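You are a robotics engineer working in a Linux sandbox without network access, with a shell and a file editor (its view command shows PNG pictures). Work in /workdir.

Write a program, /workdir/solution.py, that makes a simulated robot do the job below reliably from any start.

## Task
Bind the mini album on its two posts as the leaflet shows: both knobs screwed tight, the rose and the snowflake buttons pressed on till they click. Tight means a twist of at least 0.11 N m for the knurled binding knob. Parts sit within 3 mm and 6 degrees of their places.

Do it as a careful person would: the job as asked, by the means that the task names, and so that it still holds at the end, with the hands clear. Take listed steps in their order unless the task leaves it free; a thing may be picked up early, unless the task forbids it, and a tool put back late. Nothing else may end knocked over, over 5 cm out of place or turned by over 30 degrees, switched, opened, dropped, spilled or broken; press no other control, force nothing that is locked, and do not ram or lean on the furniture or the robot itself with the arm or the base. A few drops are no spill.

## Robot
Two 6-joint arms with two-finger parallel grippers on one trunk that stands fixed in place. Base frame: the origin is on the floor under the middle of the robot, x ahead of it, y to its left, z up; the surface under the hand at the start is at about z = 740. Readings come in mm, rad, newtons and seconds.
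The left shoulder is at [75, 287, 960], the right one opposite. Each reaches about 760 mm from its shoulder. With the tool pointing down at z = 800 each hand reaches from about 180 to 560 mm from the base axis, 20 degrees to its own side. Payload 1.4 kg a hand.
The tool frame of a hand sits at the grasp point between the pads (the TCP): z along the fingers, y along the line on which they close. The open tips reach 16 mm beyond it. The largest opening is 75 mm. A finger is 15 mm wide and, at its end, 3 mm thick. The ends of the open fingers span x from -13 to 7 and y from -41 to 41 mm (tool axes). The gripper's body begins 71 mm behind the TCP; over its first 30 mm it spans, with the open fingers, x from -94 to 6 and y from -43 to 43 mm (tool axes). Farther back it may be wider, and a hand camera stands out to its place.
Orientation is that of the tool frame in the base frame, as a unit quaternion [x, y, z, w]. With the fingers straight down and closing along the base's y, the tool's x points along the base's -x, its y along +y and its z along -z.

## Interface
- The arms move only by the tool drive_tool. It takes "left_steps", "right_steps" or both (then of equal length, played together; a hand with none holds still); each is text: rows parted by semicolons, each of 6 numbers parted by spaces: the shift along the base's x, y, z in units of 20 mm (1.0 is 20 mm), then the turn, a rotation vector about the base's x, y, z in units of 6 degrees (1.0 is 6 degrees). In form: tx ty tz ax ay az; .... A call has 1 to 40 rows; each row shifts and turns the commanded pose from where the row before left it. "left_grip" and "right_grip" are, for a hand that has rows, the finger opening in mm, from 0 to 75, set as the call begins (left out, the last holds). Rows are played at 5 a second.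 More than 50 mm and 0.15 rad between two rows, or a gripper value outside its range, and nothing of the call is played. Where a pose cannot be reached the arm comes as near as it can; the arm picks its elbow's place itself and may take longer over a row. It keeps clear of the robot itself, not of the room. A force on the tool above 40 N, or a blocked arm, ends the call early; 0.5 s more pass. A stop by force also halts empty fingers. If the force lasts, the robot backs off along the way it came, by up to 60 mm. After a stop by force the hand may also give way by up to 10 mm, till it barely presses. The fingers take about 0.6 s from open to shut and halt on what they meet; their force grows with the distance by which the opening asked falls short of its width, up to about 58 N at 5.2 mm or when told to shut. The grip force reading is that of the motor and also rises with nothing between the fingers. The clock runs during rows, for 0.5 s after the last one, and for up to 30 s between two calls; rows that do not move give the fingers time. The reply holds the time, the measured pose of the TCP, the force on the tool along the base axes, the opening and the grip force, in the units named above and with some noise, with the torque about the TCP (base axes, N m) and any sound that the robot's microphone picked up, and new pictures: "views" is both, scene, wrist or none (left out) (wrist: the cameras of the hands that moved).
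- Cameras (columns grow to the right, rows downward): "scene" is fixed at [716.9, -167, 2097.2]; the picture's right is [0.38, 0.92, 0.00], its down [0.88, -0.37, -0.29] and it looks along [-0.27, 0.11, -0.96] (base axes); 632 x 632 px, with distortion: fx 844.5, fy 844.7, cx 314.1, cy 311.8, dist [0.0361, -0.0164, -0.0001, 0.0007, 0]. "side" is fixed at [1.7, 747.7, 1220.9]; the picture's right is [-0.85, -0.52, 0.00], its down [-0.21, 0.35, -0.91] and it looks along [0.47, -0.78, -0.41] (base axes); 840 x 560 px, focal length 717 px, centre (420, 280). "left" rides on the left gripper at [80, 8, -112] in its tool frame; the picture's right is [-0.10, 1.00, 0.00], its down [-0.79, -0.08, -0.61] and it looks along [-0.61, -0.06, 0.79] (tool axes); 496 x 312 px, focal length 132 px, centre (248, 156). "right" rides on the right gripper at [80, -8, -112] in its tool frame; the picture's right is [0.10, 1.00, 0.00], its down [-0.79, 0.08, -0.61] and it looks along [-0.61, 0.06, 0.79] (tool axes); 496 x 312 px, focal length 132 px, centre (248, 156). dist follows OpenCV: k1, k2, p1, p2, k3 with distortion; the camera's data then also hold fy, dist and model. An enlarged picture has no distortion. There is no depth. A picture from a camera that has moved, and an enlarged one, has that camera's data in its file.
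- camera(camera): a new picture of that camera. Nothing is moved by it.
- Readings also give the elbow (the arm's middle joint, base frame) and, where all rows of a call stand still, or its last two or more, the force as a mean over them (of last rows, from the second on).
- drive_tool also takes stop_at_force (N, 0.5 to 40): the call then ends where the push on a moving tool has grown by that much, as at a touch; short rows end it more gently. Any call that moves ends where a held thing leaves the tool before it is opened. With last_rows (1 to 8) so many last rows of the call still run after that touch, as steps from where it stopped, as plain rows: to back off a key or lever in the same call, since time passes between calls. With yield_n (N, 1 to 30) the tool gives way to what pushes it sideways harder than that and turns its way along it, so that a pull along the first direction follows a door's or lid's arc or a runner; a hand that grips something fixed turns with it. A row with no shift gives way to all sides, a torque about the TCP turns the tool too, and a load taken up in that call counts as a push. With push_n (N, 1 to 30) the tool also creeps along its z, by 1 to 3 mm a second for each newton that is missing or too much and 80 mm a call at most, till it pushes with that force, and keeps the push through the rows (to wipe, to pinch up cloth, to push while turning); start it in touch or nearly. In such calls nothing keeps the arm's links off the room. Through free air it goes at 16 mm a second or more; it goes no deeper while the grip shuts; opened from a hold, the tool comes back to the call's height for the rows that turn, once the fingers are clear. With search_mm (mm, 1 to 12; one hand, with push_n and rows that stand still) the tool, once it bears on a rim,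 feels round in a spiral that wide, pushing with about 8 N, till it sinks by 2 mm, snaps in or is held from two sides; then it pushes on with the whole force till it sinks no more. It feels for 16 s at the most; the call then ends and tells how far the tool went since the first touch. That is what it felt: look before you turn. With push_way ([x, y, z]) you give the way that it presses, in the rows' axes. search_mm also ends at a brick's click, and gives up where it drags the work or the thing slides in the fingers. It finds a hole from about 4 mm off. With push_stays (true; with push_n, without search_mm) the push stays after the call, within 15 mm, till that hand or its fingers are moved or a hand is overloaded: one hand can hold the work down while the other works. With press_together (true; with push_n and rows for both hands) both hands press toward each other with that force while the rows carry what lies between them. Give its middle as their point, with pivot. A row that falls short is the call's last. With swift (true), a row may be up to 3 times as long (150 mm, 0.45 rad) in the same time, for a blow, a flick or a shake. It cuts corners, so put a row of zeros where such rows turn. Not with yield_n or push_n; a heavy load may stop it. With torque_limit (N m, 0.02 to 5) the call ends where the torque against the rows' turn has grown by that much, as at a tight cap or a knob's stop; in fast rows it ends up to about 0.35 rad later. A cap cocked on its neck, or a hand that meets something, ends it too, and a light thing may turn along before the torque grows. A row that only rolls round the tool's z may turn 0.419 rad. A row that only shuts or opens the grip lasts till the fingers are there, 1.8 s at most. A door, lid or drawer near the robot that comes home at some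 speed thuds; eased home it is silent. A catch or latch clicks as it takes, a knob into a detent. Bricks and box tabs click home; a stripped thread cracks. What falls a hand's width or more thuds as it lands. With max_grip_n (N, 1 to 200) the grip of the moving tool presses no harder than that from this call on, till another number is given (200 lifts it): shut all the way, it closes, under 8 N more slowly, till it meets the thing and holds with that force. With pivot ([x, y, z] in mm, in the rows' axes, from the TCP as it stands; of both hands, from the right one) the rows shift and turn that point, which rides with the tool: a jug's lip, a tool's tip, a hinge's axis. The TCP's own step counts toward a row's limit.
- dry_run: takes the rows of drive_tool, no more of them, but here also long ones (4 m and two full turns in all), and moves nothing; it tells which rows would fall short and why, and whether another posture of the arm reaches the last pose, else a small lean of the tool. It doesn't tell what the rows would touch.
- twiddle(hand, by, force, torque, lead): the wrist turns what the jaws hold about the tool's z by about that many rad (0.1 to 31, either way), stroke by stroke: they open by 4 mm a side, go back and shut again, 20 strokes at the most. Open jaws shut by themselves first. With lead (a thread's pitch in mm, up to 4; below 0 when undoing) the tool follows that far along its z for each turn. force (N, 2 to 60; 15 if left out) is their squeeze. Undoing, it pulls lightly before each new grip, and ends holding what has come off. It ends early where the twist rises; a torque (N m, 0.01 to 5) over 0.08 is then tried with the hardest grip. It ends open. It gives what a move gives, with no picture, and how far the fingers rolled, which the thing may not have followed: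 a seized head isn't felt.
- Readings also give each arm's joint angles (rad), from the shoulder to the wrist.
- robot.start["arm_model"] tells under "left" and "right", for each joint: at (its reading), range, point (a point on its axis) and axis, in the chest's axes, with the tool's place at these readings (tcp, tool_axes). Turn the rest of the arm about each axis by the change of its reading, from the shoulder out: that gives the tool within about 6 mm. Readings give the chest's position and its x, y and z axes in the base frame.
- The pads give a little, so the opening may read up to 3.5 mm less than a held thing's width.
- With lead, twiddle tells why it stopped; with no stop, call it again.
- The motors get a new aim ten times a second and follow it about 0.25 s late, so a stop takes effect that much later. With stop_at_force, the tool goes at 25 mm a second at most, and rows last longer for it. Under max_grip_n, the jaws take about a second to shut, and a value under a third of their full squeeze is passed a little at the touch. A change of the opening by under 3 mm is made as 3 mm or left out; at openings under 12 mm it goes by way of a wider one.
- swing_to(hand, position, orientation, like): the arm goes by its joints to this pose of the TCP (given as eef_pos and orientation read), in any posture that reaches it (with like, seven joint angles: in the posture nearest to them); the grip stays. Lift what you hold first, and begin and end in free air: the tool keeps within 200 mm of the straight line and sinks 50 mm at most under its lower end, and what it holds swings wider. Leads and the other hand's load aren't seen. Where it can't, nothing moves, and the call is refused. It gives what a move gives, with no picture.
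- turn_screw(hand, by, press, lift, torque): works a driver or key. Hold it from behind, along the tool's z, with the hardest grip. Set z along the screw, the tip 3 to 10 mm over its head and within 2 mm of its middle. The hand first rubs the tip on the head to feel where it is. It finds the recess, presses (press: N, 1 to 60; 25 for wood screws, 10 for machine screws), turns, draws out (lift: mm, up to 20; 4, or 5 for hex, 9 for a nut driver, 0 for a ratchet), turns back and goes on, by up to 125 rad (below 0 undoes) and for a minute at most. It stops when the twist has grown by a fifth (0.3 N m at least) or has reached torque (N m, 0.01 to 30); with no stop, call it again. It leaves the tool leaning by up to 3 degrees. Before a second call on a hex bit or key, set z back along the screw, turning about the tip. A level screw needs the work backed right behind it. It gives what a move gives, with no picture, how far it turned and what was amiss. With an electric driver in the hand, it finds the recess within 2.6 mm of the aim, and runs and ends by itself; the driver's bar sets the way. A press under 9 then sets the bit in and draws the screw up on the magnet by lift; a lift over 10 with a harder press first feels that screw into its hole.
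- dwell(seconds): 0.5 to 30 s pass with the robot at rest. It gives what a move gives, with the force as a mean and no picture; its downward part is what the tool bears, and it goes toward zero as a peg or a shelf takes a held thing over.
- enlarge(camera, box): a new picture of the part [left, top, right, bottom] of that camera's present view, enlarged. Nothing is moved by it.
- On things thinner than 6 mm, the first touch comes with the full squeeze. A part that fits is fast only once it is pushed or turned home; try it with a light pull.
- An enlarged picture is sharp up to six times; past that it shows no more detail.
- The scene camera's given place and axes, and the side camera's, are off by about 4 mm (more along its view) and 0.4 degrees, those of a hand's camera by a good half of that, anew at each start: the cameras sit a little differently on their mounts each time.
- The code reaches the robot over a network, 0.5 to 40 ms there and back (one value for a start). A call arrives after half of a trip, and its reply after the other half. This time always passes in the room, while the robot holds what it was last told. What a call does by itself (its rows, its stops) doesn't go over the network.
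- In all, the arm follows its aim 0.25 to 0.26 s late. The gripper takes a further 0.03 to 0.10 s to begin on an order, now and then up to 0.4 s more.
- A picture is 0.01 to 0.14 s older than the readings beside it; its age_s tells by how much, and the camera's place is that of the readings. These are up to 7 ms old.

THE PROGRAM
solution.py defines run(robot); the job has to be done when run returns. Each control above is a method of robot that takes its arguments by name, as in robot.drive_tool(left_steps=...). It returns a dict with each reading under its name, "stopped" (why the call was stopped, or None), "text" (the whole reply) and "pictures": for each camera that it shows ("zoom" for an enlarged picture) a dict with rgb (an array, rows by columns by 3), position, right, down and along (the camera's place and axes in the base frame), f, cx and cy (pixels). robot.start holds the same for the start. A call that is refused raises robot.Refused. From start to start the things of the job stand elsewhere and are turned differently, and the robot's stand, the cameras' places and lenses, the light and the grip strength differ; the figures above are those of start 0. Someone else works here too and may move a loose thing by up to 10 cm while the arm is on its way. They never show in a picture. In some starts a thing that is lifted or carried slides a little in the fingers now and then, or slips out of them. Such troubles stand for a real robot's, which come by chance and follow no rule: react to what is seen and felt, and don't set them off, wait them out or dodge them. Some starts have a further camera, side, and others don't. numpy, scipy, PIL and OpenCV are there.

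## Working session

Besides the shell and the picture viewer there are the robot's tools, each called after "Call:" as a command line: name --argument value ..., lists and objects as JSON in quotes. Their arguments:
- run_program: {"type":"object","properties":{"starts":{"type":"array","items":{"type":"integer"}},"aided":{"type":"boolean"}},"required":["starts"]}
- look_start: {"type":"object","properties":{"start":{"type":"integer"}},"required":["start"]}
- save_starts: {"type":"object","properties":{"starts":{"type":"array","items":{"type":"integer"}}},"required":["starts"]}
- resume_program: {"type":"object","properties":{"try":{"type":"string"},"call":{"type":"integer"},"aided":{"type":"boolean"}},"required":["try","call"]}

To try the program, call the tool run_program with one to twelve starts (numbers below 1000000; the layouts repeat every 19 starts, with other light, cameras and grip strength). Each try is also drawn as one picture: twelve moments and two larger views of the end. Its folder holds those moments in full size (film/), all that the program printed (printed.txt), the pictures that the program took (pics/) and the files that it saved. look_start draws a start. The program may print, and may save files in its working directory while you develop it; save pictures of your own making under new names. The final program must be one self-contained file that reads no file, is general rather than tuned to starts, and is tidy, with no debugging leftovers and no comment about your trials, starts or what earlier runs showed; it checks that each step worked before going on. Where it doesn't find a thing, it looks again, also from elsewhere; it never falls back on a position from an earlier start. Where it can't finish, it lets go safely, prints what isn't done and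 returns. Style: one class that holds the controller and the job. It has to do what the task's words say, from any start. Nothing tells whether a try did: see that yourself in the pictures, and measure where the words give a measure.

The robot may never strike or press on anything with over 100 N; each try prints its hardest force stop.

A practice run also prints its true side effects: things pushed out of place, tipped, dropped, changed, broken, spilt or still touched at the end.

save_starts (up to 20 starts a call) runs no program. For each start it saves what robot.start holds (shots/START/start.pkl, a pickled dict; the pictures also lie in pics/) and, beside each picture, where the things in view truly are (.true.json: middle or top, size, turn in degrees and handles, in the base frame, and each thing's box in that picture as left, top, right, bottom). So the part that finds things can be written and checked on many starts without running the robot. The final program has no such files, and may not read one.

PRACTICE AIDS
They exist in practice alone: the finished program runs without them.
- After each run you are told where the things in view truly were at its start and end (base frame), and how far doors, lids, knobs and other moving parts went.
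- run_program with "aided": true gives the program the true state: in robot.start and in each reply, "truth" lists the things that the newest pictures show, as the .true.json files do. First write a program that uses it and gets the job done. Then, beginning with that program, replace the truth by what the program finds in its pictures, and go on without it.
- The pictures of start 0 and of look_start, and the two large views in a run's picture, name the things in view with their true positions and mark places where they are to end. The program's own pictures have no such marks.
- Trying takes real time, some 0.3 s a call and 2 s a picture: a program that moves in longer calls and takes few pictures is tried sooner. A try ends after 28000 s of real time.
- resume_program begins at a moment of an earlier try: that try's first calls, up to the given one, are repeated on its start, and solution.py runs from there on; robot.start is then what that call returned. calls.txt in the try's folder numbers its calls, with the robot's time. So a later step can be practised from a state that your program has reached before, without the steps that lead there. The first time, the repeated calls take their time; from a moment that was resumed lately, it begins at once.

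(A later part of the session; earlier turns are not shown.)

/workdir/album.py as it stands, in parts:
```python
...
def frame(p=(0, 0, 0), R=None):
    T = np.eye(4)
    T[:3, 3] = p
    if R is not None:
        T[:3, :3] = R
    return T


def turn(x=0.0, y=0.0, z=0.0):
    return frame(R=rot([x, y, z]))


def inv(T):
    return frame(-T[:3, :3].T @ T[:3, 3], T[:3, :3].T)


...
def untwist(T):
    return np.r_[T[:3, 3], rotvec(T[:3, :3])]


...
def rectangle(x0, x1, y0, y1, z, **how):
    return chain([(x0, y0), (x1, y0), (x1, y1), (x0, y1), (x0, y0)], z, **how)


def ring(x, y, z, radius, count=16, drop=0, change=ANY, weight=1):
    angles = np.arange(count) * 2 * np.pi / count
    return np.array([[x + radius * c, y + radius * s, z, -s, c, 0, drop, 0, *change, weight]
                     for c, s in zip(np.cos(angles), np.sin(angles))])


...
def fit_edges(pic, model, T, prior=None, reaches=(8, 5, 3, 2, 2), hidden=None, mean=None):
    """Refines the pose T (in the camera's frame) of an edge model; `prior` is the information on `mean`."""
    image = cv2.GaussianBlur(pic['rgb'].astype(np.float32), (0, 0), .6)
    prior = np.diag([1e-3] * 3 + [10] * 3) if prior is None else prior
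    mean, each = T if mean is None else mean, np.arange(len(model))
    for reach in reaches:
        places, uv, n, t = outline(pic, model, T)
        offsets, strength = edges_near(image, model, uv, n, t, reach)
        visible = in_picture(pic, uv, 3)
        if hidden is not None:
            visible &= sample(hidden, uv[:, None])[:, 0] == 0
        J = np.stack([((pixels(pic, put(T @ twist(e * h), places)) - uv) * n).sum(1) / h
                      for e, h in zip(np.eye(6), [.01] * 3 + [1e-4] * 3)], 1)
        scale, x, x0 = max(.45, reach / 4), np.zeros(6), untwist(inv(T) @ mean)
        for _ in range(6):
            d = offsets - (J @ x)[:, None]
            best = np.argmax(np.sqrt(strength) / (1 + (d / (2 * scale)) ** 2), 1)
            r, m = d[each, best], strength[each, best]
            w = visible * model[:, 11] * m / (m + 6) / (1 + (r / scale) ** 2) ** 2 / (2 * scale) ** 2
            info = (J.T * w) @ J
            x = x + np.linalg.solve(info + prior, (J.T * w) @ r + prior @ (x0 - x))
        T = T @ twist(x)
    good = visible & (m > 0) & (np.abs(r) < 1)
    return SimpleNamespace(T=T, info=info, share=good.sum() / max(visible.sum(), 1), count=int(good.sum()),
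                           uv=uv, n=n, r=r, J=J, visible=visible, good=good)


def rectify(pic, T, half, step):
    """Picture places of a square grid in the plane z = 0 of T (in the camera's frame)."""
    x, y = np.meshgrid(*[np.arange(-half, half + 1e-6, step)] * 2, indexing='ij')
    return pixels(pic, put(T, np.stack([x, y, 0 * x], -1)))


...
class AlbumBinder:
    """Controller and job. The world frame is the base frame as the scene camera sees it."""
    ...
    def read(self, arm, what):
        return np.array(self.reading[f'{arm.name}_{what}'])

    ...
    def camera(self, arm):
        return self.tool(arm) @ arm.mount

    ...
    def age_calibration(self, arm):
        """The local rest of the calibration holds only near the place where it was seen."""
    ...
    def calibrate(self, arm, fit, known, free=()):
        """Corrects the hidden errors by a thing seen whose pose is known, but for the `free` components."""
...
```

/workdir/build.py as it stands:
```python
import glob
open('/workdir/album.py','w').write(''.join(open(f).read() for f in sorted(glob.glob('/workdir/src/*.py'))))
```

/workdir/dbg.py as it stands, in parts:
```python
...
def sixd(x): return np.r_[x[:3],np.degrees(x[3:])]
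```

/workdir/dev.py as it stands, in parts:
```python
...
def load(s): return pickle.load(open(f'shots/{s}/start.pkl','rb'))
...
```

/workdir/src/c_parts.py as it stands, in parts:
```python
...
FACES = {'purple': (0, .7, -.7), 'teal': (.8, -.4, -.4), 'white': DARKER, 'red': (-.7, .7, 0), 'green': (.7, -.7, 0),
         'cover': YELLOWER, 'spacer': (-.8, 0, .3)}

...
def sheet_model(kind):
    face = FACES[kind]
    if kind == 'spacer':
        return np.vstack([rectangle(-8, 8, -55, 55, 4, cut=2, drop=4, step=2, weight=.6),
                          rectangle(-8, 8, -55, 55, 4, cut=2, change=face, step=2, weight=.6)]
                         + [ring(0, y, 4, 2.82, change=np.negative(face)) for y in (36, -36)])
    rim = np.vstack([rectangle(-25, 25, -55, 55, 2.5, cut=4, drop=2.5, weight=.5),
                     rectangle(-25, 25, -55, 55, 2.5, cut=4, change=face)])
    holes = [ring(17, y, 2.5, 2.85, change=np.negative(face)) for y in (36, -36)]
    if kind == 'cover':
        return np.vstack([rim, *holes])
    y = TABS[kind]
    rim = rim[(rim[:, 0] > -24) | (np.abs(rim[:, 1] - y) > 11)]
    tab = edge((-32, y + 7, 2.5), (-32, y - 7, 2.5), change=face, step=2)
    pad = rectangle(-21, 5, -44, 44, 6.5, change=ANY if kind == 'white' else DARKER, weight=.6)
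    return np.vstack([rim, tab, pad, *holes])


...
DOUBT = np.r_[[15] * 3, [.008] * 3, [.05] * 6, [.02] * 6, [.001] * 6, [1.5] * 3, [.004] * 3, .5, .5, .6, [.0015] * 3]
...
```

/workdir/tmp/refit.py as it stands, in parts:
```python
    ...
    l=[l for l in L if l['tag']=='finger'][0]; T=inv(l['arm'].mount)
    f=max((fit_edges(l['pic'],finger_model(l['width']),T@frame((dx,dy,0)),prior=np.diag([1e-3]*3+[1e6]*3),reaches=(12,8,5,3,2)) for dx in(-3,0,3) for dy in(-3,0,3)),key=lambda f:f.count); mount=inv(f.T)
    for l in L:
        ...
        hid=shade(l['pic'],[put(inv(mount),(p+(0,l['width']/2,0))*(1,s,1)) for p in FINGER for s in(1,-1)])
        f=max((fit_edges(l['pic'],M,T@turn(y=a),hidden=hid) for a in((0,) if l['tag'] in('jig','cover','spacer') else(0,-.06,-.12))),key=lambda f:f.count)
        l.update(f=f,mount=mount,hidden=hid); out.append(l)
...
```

View /workdir/tmp/a.png

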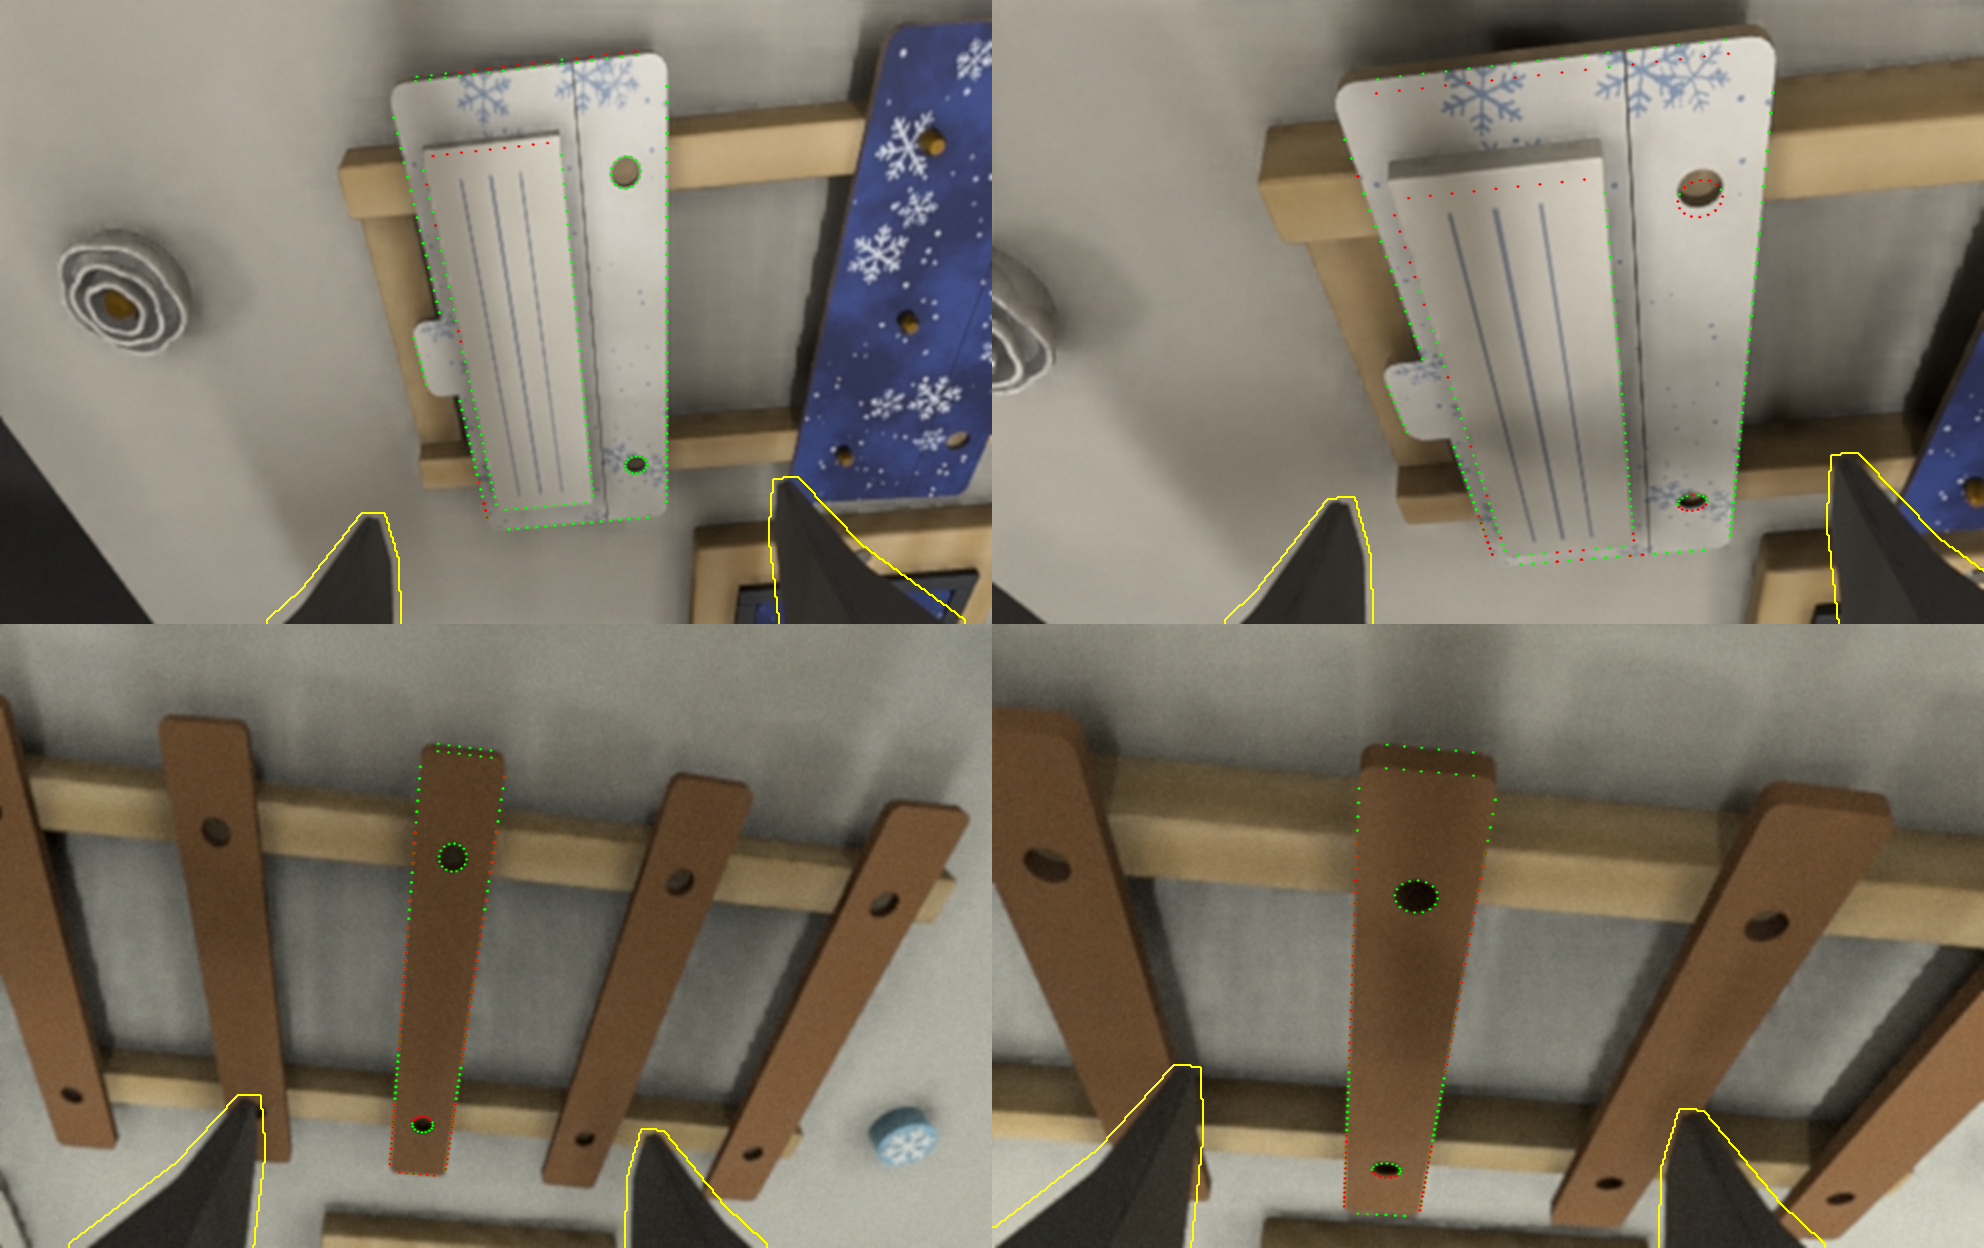

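```bash
cd /workdir && python - <<'E'
s=open('src/c_parts.py').read()
s=s.replace("""np.vstack([rectangle(-8, 8, -55, 55, 4, cut=2, drop=4, step=2, weight=.6),
                          rectangle(-8, 8, -55, 55, 4, cut=2, change=face, step=2, weight=.6)]
                         + [ring(0, y, 4, 2.82, change=np.negative(face)) for y in (36, -36)])""","""np.vstack([rectangle(-8, 8, -55, 55, 4, cut=2, drop=drop, step=2, weight=.6) for drop in (0, 4)]
                         + [ring(0, y, 4, 2.82, weight=1.5) for y in (36, -36)])""")
s=s.replace("    face = FACES[kind]\n    if kind == 'spacer':","    if kind == 'spacer':").replace("    rim = np.vstack([rectangle(-25","    face = FACES[kind]\n    rim = np.vstack([rectangle(-25").replace(", 'spacer': (-.8, 0, .3)}","}").replace("change=np.negative(face)) for y","change=np.negative(face), weight=1.5) for y")
open('src/c_parts.py','w').write(s)
s=open('src/b_pic.py').read()
s=s.replace("count=int(good.sum()),","score=float(w.sum()),")
s=s.replace('''def rectify(''','''def best_fit(pic, model, T, shifts, **how):
    """The best of several fits that start from T shifted in its own axes."""
    return max((fit_edges(pic, model, T @ frame(shift), **how) for shift in shifts), key=lambda fit: fit.score)


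def rectify(''')
open('src/b_pic.py','w').write(s)
s=open('tmp/refit.py').read().replace("key=lambda f:f.count","key=lambda f:f.score").replace("fit_edges(l['pic'],M,T@turn(y=a),hidden=hid) for","best_fit(l['pic'],M,T@turn(y=a),[(0,y,0) for y in(0,-2.5,2.5)],hidden=hid) for")
open('tmp/refit.py','w').write(s)
E
python build.py; python tmp/refit.py; cat > tmp/ekf.py <<'E'
import sys; sys.path.insert(0,'.'); sys.path.insert(0,'tmp')
from album import *; import album; from dbg import *; import dev, copy
A=pickle.load(open('tmp/L9.pkl','rb')); D0=DOUBT.copy()
def go(D,verbose=False,scale=1):
  album.DOUBT=D; E={'jig':[],'flat':[],'flat1':[]}; XY=[]
  for run in sorted({l['run'] for l in A}):
    b=AlbumBinder(SimpleNamespace(start=dev.load(int(run.split('start')[1]))))
    for a in(b.left,b.right):
        for i,l in enumerate([l for l in A if l['run']==run and l['arm'].name==a.name]):
            a.q,a.play,a.mount=l['arm'].q,l['arm'].play,l['mount']; b.age_calibration(a); K=l['known']
            if l['tag']=='jig': K=frame((-3.5,-5,0))@K
            e=sixd(untwist(inv(K)@b.camera(a)@l['f'].T))
            if l['f'].share<.7: continue
            f=copy.copy(l['f']); f.info=f.info*scale
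            b.calibrate(a,f,K,() if l['tag']=='jig' else(0,1,5))
            if i>=2: E['jig' if l['tag']=='jig' else 'flat' if i%2==0 else 'flat1'].append(e)
            if verbose and run[-1] in '03': print(a.name,l['tag'],e)
        if verbose: print(run,a.name,np.round(a.hidden[:18]*np.r_[1,1,1,[1e3]*15]))
  return ' | '.join('%s %s'%(k,np.sqrt(np.mean(np.array(v)**2,0))) for k,v in E.items())
print(go(D0,True))
def mod(**k):
    D=D0.copy(); S=dict(bt=slice(0,3),br=slice(3,6),z=slice(6,12),sag=slice(12,18),pl=slice(18,24),st=slice(24,27),sr=slice(27,30),rt=slice(30,33),rr=slice(33,36))
    for n,v in k.items(): D[S[n]]*=v
    return D
for k in(dict(bt=.1),dict(br=.2),dict(br=3),dict(sag=.2),dict(sag=2.5),dict(st=4),dict(sr=10),dict(rt=2),dict(rr=2),dict(rr=.5)): print(k,go(mod(**k)))
print(go(D0,scale=4))
E
python tmp/ekf.py
```

```text
cover [0.96 0.98 1.  ] [0.05 0.15 0.22 0.18 0.51 0.09]
green [0.89 0.92 0.97] [0.05 0.16 0.24 0.19 0.44 0.09]
jig [0.76 0.91 0.96] [0.12 0.22 0.37 0.2  0.32 0.11]
purple [0.7  0.91 0.97] [0.04 0.16 0.22 0.17 0.42 0.09]
red [0.51 0.91 0.96] [0.05 0.16 0.22 0.18 0.42 0.08]
spacer [0.84 0.99 1.  ] [0.18 0.55 0.7  0.4  2.71 0.09]
teal [0.89 0.94 0.97] [0.06 0.15 0.22 0.17 0.39 0.08]
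white [0.83 0.91 0.95] [0.04 0.14 0.2  0.17 0.42 0.08]
left jig [ 0.29  3.07 -2.26  1.62  2.67 -7.05]
left jig [-0.04 -0.89  0.72  0.1   0.25 -0.05]
left jig [ 1.11 -1.22  0.54 -0.16 -0.11 -0.06]
left jig [ 0.15 -0.38 -0.33  0.14  0.4   0.04]
left jig [0.62 0.45 0.61 0.06 0.25 0.09]
left white [ 2.13 -2.36 -4.89  0.4   0.01 -0.1 ]
left white [ 5.92 -4.38 -1.21 -0.07 -0.39 -0.09]
left cover [ 1.67  0.72 -1.7   0.08  0.11 -0.07]
left cover [ 4.52 -0.11 -1.21  0.13 -0.16 -0.  ]
left teal [ 0.06  2.83 -0.97  0.22  0.19  0.04]
left teal [ 2.09  2.58 -0.52  0.12 -0.09  0.09]
left red [ 2.69  3.4   0.34  0.24 -0.23  0.48]
left red [ 3.56  3.98  0.96  0.23 -0.27  0.5 ]
left purple [4.74 1.97 0.48 0.24 0.13 0.5 ]
left purple [ 6.38  2.33  0.33  0.07 -0.24  0.5 ]
left green [ 5.    0.34  0.41 -0.03  0.08  0.45]
left green [ 6.85  1.42  0.11 -0.02 -0.18  0.43]
009_start0 left [-23.   5.  -7.   4. -21.   0.  -3.   7. -44. -46.  20. 122.   0. -15.  -0.  -4.   0.   0.]
right jig [-3.66 -3.79 -3.96 -1.01  3.26  0.31]
right jig [-0.17 -1.65  1.19 -0.35  0.08  0.04]
right jig [ 0.1  -0.01  0.43  0.18 -0.15  0.06]
right jig [0.53 0.63 0.47 0.17 0.14 0.06]
right jig [ 0.76  0.07 -0.33 -0.13  0.06 -0.  ]
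right spacer [ 2.41  0.29 -1.61 -0.33  0.03 -0.55]
right spacer [ 3.64  0.26  0.33 -0.   -0.45 -0.59]
right spacer [ 1.61 -0.2   0.35 -0.54 -0.14 -0.54]
right spacer [ 2.75  0.03 -0.04 -0.16 -0.46 -0.55]
right spacer [ 2.9  -0.01  0.   -0.32 -0.18 -0.61]
right spacer [ 2.88 -0.54  0.09 -0.22 -0.37 -0.54]
009_start0 right [-14.  -4.  -5.  -4.  -7.   0.   4. -16. -17. -47.   3.  10.   0. -13. -10.  -9.  -3.  -0.]
009_start1 left [-11.   1.  -3.   2. -12.  -0.   2.  25. -34. -15.  14. -33.   0.  -4.  11.  -8. -10.  -0.]
009_start1 right [ -2.  -3.   1.  -3.  -7.   0.   2. -10.   8. -26.   5.  70.   0.  -8. -14.  -6.  -2.  -0.]
left jig [-1.21 -6.99  3.29 -1.31  0.31  0.05]
left jig [-0.17  0.48 -0.51 -0.    0.38 -0.05]
left jig [ 0.4   0.86 -0.3   0.21 -0.27 -0.08]
left jig [ 0.16 -0.53  0.36 -0.25  0.34 -0.  ]
left jig [ 2.16 -0.44  1.1  -0.13 -0.13  0.16]
left white [ 0.74  1.05 -2.03  0.64 -0.53 -0.09]
left white [ 2.09  0.65  1.24  0.14 -0.67 -0.18]
left cover [ 1.36  0.46 -1.51 -0.02  0.12 -0.07]
left cover [ 1.69  0.79 -0.36  0.22 -0.13 -0.14]
left teal [ 0.83  1.53 -0.83  0.15 -0.1  -0.05]
left teal [ 0.9   1.24  0.01  0.15  0.01 -0.15]
left red [ 0.29  1.34 -0.28  0.25 -0.29  0.45]
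left red [ 0.11  1.4   1.15 -0.11 -0.1   0.53]
left purple [ 1.15  1.91 -0.46  0.22 -0.19  0.54]
left purple [ 1.56  2.12  0.29 -0.01 -0.07  0.47]
left green [ 1.63  1.46 -0.16  0.12  0.3   0.53]
left green [ 2.13  1.86  0.33 -0.03 -0.17  0.45]
009_start13 left [  3.   1.  -2.   4. -20.  -0.   5.  12. -12.  13.  11.   1.   0.  -5. -13. -11.  -0.   0.]
right jig [-2.75  5.83  4.87  1.5   0.55 -2.46]
right jig [ 0.84 -0.21 -0.07 -0.05 -0.28  0.05]
right jig [-0.41 -0.34 -1.38  0.11  0.03 -0.07]
right jig [ 0.17  1.35  0.85  0.25  0.04 -0.07]
right jig [ 1.34  1.    1.36  0.1   0.07 -0.01]
right spacer [ 0.37  0.29 -2.33 -0.2  -0.65  0.03]
right spacer [ 1.68  0.2   0.94 -0.02 -0.59  0.01]
right spacer [-0.04 -0.39 -0.97 -0.03 -0.88  0.01]
right spacer [ 1.37  0.13  0.64  0.08 -1.24  0.04]
right spacer [-0.   -0.96  0.24 -0.56  0.1  -0.11]
right spacer [ 0.43 -0.2  -0.09 -0.09 -0.45  0.09]
009_start13 right [  4.   2.  -8.  -8.  -8.  -0.  -1. -23. -18.  35.   7. -48.   0. -16. -14. -12.  -2.   0.]
left jig [  7.6  -26.74   9.46  -3.32  -5.83  -3.51]
left jig [-0.01  0.2  -0.97  0.13  0.78 -0.13]
left jig [ 0.64  0.68 -0.23 -0.08 -0.75  0.12]
left jig [ 0.67 -0.76 -0.58 -0.17  0.36 -0.07]
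left jig [ 2.65 -0.75  2.45 -0.04 -0.27  0.05]
left white [-0.88  1.48  0.67  0.44 -0.49  0.43]
left white [-0.41  1.06  0.64  0.09 -0.46  0.48]
left cover [-0.14  0.23 -1.18 -0.03  0.56  0.4 ]
left cover [ 0.01  0.48 -0.12 -0.09  0.07  0.31]
left teal [0.16 0.34 0.65 0.31 0.13 0.39]
left teal [0.24 0.64 0.57 0.2  0.03 0.36]
left red [-0.14  1.56 -0.01  0.12 -0.19 -0.3 ]
left purple [-0.66  0.94  0.46  0.32  0.16 -0.41]
left purple [ 0.5   0.63  1.39 -0.29 -0.95 -0.58]
left green [-0.53  1.12  0.93  0.32  1.37 -0.41]
left green [ 0.29  0.67  0.61 -0.22 -0.07 -0.43]
009_start3 left [ 24.   7.  -6.  -3.  -8.  -0.  10. -15.   6. 101.  -3.  76.   0.  -9.  -7. -10.  -2.  -0.]
right jig [-3.49  9.08  5.1   3.4   1.19 -1.54]
right jig [-0.3  -0.87 -0.41 -0.22  0.05 -0.05]
right jig [ 0.11 -0.37 -0.95  0.1  -0.15  0.03]
right jig [0.17 1.13 0.29 0.01 0.16 0.06]
right jig [ 1.71  1.3   1.56  0.12 -0.01 -0.11]
right spacer [ 0.54  1.3  -2.78 -0.39 -0.19  0.53]
right spacer [ 2.66  0.04  1.7  -0.28 -0.46  0.5 ]
right spacer [ 0.82 -0.22 -0.08 -0.23 -0.17  0.35]
right spacer [ 1.24 -0.25  0.58 -0.19 -0.47  0.47]
right spacer [ 0.19 -1.08 -0.29 -0.28 -0.36  0.43]
right spacer [ 0.32 -1.2   0.65 -0.07 -0.14  0.54]
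009_start3 right [  4.   4.  -5.  -1.  -8.   0.  10.  -6. -22.  38.  49. -28.   0. -11. -18. -12.  -2.   0.]
009_start6 left [ -3.  -2.  -2.   5. -11.  -0.   2.  -3.  -7.  -5.  15. -14.   0. -10.  -1.  -8.  -5.  -0.]
009_start6 right [  4.   0.  -3.  -5. -11.  -0.  -4.  -3.  -5.  20.  -9. -20.   0.  -8. -13.  -8.  -2.   0.]
009_start8 left [  5.   1.  -4.   2. -16.   0. -11.   4. -13.  33. -29. -42.   0.  -8. -10. -15.  -2.   0.]
009_start8 right [-15.  -1.  -5.  -9.  -8.  -0.  -0. -13. -28. -33.  13.  26.   0. -15. -12. -14.  -2.  -0.]
jig [0.99 0.77 0.91 0.13 0.23 0.09] | flat [2.41 1.38 0.75 0.16 0.44 0.32] | flat1 [1.8  1.19 1.42 0.29 0.5  0.31]
{'bt': 0.1} jig [1.41 1.01 1.07 0.13 0.4  0.11] | flat [1.9  1.93 0.78 0.17 0.41 0.32] | flat1 [2.43 2.37 1.37 0.32 0.54 0.3 ]
{'br': 0.2} jig [1.04 0.77 0.95 0.13 0.23 0.1 ] | flat [2.05 1.27 0.76 0.19 0.42 0.32] | flat1 [1.51 1.28 1.65 0.33 0.48 0.3 ]
{'br': 3} jig [0.97 0.79 0.88 0.12 0.23 0.09] | flat [2.64 1.29 0.77 0.14 0.44 0.32] | flat1 [2.02 1.05 1.39 0.27 0.51 0.32]
{'sag': 0.2} jig [1.08 0.83 0.96 0.13 0.23 0.09] | flat [1.99 1.57 0.68 0.16 0.33 0.32] | flat1 [1.77 1.32 1.84 0.3  0.49 0.31]
{'sag': 2.5} jig [0.84 0.69 0.85 0.12 0.24 0.09] | flat [2.45 1.41 0.81 0.16 0.48 0.32] | flat1 [1.8  1.26 1.31 0.29 0.51 0.31]
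{'st': 4} jig [0.99 1.05 0.94 0.12 0.23 0.09] | flat [2.3  1.31 0.71 0.15 0.43 0.32] | flat1 [1.68 1.11 1.43 0.3  0.49 0.31]
{'sr': 10} jig [1.16 0.96 1.01 0.15 0.25 0.11] | flat [2.4  1.39 0.78 0.15 0.44 0.32] | flat1 [1.83 1.21 1.41 0.29 0.51 0.31]
{'rt': 2} jig [1.06 0.73 0.89 0.12 0.23 0.1 ] | flat [1.69 1.34 0.78 0.16 0.41 0.33] | flat1 [1.49 1.2  1.6  0.31 0.49 0.31]
{'rr': 2} jig [1.01 0.77 0.92 0.13 0.24 0.09] | flat [2.42 1.41 0.75 0.15 0.44 0.32] | flat1 [1.8  1.24 1.47 0.3  0.5  0.31]
{'rr': 0.5} jig [0.99 0.77 0.91 0.12 0.23 0.09] | flat [2.41 1.37 0.75 0.16 0.44 0.32] | flat1 [1.81 1.17 1.4  0.29 0.5  0.31]
jig [0.92 0.83 0.91 0.13 0.19 0.09] | flat [2.31 1.41 0.71 0.14 0.44 0.33] | flat1 [1.75 1.2  1.49 0.28 0.52 0.32]
```

```bash
cd /workdir && ls && cat src/a_geom.py src/b_pic.py
```

```text
__pycache__
album.py
base.py
build.py
dbg.py
dev.py
devbase.py
kin.py
mont.py
pics
runs
shots
solution.py
src
start0
tmp
vis.py
"""Binds the post-bound mini album: pages and spacers, cover, knobs, buttons and rose."""
from types import SimpleNamespace

import cv2
import numpy as np
from scipy.spatial.transform import Rotation

# ---------------------------------------------------------------- rigid motions (mm, rad)


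def rot(v):
    return cv2.Rodrigues(np.array(v, float))[0]


def rotvec(R):
    return Rotation.from_matrix(R).as_rotvec()


def frame(p=(0, 0, 0), R=None):
    T = np.eye(4)
    T[:3, 3] = p
    if R is not None:
        T[:3, :3] = R
    return T


def turn(x=0.0, y=0.0, z=0.0):
    return frame(R=rot([x, y, z]))


def inv(T):
    return frame(-T[:3, :3].T @ T[:3, 3], T[:3, :3].T)


def put(T, points):
    return np.asarray(points, float) @ T[:3, :3].T + T[:3, 3]


def twist(x):
    return frame(x[:3], rot(x[3:]))


def untwist(T):
    return np.r_[T[:3, 3], rotvec(T[:3, :3])]


def gap(A, B):
    """Shift and turn, in the outer axes, that take pose A to pose B."""
    return np.r_[B[:3, 3] - A[:3, 3], rotvec(B[:3, :3] @ A[:3, :3].T)]


def moved(T, x):
    return frame(T[:3, 3] + x[:3], rot(x[3:]) @ T[:3, :3])


def raised(T, height):
    return frame((0, 0, height)) @ T


def heading(T):
    return np.arctan2(T[1, 0] - T[0, 1], T[0, 0] + T[1, 1])


def lying(x, y, z, yaw=0.0):
    return frame((x, y, z), rot([0, 0, yaw]))


def tilt(T):
    return np.arccos(np.clip(T[2, 2], -1, 1))


def skew(v):
    return np.array([[0, -v[2], v[1]], [v[2], 0, -v[0]], [-v[1], v[0], 0]])


def size(v):
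    return float(np.linalg.norm(v))


# ---------------------------------------------------------------- pictures


def camera_pose(pic):
    axes = np.column_stack([pic['right'], pic['down'], pic['along']])
    return frame(pic['position'], Rotation.from_matrix(axes).as_matrix())


def pixels(pic, points):
    """Where points given in the camera's frame lie in the picture's array."""
    depth = np.maximum(points[..., 2], 1e-3)
    x, y = points[..., 0] / depth, points[..., 1] / depth
    if pic.get('dist') is not None:
        k1, k2, p1, p2, k3 = pic['dist']
        r = np.minimum(x * x + y * y, 1.5)
        g = 1 + k1 * r + k2 * r * r + k3 * r ** 3
        x, y = x * g + 2 * p1 * x * y + p2 * (r + 2 * x * x), y * g + p1 * (r + 2 * y * y) + 2 * p2 * x * y
    return np.stack([pic['cx'] - .5 + pic['f'] * x, pic['cy'] - .5 + pic.get('fy', pic['f']) * y], -1)


def sample(image, uv):
    uv = uv.astype(np.float32)
    return cv2.remap(image, uv[..., 0], uv[..., 1], cv2.INTER_LINEAR, borderMode=cv2.BORDER_REPLICATE)


def in_picture(pic, uv, border=0):
    rows, cols = pic['rgb'].shape[:2]
    return ((uv > border) & (uv < np.array([cols, rows]) - 1 - border)).all(-1)


def shade(pic, solids, grow=2):
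    """Mask of what convex solids (corner points in the camera's frame) hide."""
    mask = np.zeros(pic['rgb'].shape[:2], np.uint8)
    for corners in solids:
        uv = np.rint(np.clip(pixels(pic, corners), -5e3, 5e3)).astype(np.int32)
        cv2.fillConvexPoly(mask, cv2.convexHull(uv), 255)
    return cv2.dilate(mask, np.ones((2 * grow + 1,) * 2, np.uint8))


def block(x0, x1, y0, y1, z0, z1):
    return np.array([(x, y, z) for x in (x0, x1) for y in (y0, y1) for z in (z0, z1)], float)


# ---------------------------------------------------------------- edge models
# A model has one row for each point on an edge: its place (3), its tangent (3; the outside is to the right),
# how far the outline drops where the side faces the camera, a signed radius for the flank of an upright
# rod, the change of colour outwards (3; zeros stand for any change) and a weight.

ANY, LIGHTER, DARKER = (0, 0, 0), (.33, .33, .33), (-.33, -.33, -.33)
BLUER, YELLOWER = (-.7, 0, .7), (.7, 0, -.7)


def edge(a, b, drop=0, change=ANY, weight=1, step=2.5):
    a, b = np.array(a, float), np.array(b, float)
    count = max(2, int(size(b - a) / step))
    places = a + np.outer((np.arange(count) + .5) / count, b - a)
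    return np.array([[*p, *(b - a) / size(b - a), drop, 0, *change, weight] for p in places])


def chain(corners, z, cut=1, **how):
    """Edges along a counter-clockwise line of corners, leaving out `cut` at each corner."""
    corners = np.array([(x, y, z) for x, y in corners], float)
    cuts = [cut * (b - a) / size(b - a) for a, b in zip(corners, corners[1:])]
    return np.vstack([edge(a + c, b - c, **how) for a, b, c in zip(corners, corners[1:], cuts)])


def rectangle(x0, x1, y0, y1, z, **how):
    return chain([(x0, y0), (x1, y0), (x1, y1), (x0, y1), (x0, y0)], z, **how)


def ring(x, y, z, radius, count=16, drop=0, change=ANY, weight=1):
    angles = np.arange(count) * 2 * np.pi / count
    return np.array([[x + radius * c, y + radius * s, z, -s, c, 0, drop, 0, *change, weight]
                     for c, s in zip(np.cos(angles), np.sin(angles))])


def rod(x, y, z0, z1, radius, change=ANY, weight=1, step=2):
    return np.array([[x, y, z, 0, 0, 1, 0, side * radius, *change, weight]
                     for z in np.arange(z0, z1, step) for side in (1, -1)]).reshape(-1, 12)


def contour(model, eye):
    """Places, outward normals and tangents of a model's edges as seen from `eye`."""
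    places, tangents, flank = model[:, :3].copy(), model[:, 3:6], model[:, 7] != 0
    sight = eye - places
    normals = np.where(flank[:, None], np.cross(tangents, sight) * model[:, 7:8], np.cross(tangents, (0, 0, 1)))
    normals /= np.linalg.norm(normals, axis=1)[:, None]
    places[:, 2] -= model[:, 6] * ((sight * normals).sum(1) > 0)
    return places + normals * np.abs(model[:, 7:8]), normals, tangents


def outline(pic, model, T):
    places, normals, tangents = contour(model, inv(T)[:3, 3])
    uv = pixels(pic, put(T, places))
    t = pixels(pic, put(T, places + .1 * tangents)) - uv
    t /= np.linalg.norm(t, axis=1)[:, None] + 1e-12
    n = np.c_[t[:, 1], -t[:, 0]]
    n *= np.sign(((pixels(pic, put(T, places + .1 * normals)) - uv) * n).sum(1))[:, None]
    return places, uv, n, t


def edges_near(image, model, uv, n, t, reach):
    """Offsets and strengths of the picture's edges along each model point's normal."""
    s = np.arange(-reach - 2, reach + 2.01, .5)
    line = uv[:, None] + s[None, :, None] * n[:, None]
    profile = sum(sample(image, line + k * t[:, None]) for k in (-1, 0, 1)) / 3
    slope = (profile[:, 4:] - profile[:, :-4]) / 2
    change = model[:, 8:11]
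    m = np.where(change.any(1)[:, None], np.einsum('nsc,nc->ns', slope, change), np.linalg.norm(slope, axis=2) / 1.7)
    before, here, after = m[:, :-2], m[:, 1:-1], m[:, 2:]
    peak = (here >= before) & (here > after) & (here > 2)
    offsets = s[3:-3] + .25 * (before - after) / np.minimum(before - 2 * here + after, -1e-6)
    return offsets, np.where(peak, here, 0)


def fit_edges(pic, model, T, prior=None, reaches=(8, 5, 3, 2, 2), hidden=None, mean=None):
    """Refines the pose T (in the camera's frame) of an edge model; `prior` is the information on `mean`."""
    image = cv2.GaussianBlur(pic['rgb'].astype(np.float32), (0, 0), .6)
    prior = np.diag([1e-3] * 3 + [10] * 3) if prior is None else prior
    mean, each = T if mean is None else mean, np.arange(len(model))
    for reach in reaches:
        places, uv, n, t = outline(pic, model, T)
        offsets, strength = edges_near(image, model, uv, n, t, reach)
        visible = in_picture(pic, uv, 3)
        if hidden is not None:
            visible &= sample(hidden, uv[:, None])[:, 0] == 0
        J = np.stack([((pixels(pic, put(T @ twist(e * h), places)) - uv) * n).sum(1) / h
                      for e, h in zip(np.eye(6), [.01] * 3 + [1e-4] * 3)], 1)
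        scale, x, x0 = max(.45, reach / 4), np.zeros(6), untwist(inv(T) @ mean)
        for _ in range(6):
            d = offsets - (J @ x)[:, None]
            best = np.argmax(np.sqrt(strength) / (1 + (d / (2 * scale)) ** 2), 1)
            r, m = d[each, best], strength[each, best]
            w = visible * model[:, 11] * m / (m + 6) / (1 + (r / scale) ** 2) ** 2 / (2 * scale) ** 2
            info = (J.T * w) @ J
            x = x + np.linalg.solve(info + prior, (J.T * w) @ r + prior @ (x0 - x))
        T = T @ twist(x)
    good = visible & (m > 0) & (np.abs(r) < 1)
    return SimpleNamespace(T=T, info=info, share=good.sum() / max(visible.sum(), 1), score=float(w.sum()),
                           uv=uv, n=n, r=r, J=J, visible=visible, good=good)


def best_fit(pic, model, T, shifts, **how):
    """The best of several fits that start from T shifted in its own axes."""
    return max((fit_edges(pic, model, T @ frame(shift), **how) for shift in shifts), key=lambda fit: fit.score)


def rectify(pic, T, half, step):
    """Picture places of a square grid in the plane z = 0 of T (in the camera's frame)."""
    x, y = np.meshgrid(*[np.arange(-half, half + 1e-6, step)] * 2, indexing='ij')
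    return pixels(pic, put(T, np.stack([x, y, 0 * x], -1)))


def search_edges(pic, model, T, z, span, yaws, step=1.0, hidden=None):
    """Best match of a model shifted by up to `span` and turned by `yaws` in its own level plane."""
    model, eye = model[model[:, 7] == 0], inv(T)[:3, 3]
    places, normals, _ = contour(model, eye)
    places = eye + (places - eye) * ((z - eye[2]) / (places[:, 2] - eye[2]))[:, None]
    radius = np.ceil(np.linalg.norm(places[:, :2], axis=1).max() / step + 2) * step
    span = np.ceil(span / step) * step
    uv = rectify(pic, T @ frame((0, 0, z)), radius + span, step)
    visible = in_picture(pic, uv)
    if hidden is not None:
        visible &= sample(hidden, uv) == 0
    image = cv2.GaussianBlur(sample(pic['rgb'].astype(np.float32), uv), (0, 0), .8)
    gx, gy = cv2.Sobel(image, -1, 0, 1) / 8, cv2.Sobel(image, -1, 1, 0) / 8
    field = np.dstack([(gx * gx - gy * gy).sum(2), 2 * (gx * gy).sum(2)])
    field *= (visible / ((gx * gx + gy * gy).sum(2) + 60))[..., None]
    field = cv2.GaussianBlur(field, (0, 0), .8)
    best = (-9, T)
    for yaw in yaws:
        cells = np.rint(((places @ rot([0, 0, yaw]).T)[:, :2] + radius) / step).astype(int)
        angle = 2 * (np.arctan2(normals[:, 1], normals[:, 0]) + yaw)
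        template = np.zeros((int(round(2 * radius / step)) + 1,) * 2 + (2,), np.float32)
        np.add.at(template, tuple(cells.T), np.c_[np.cos(angle), np.sin(angle)] * model[:, 11:])
        score = cv2.matchTemplate(field, template, cv2.TM_CCORR) / model[:, 11].sum()
        i, j = np.unravel_index(score.argmax(), score.shape)
        if score[i, j] > best[0]:
            best = (score[i, j], T @ lying(i * step - span, j * step - span, 0, yaw))
    return best
```

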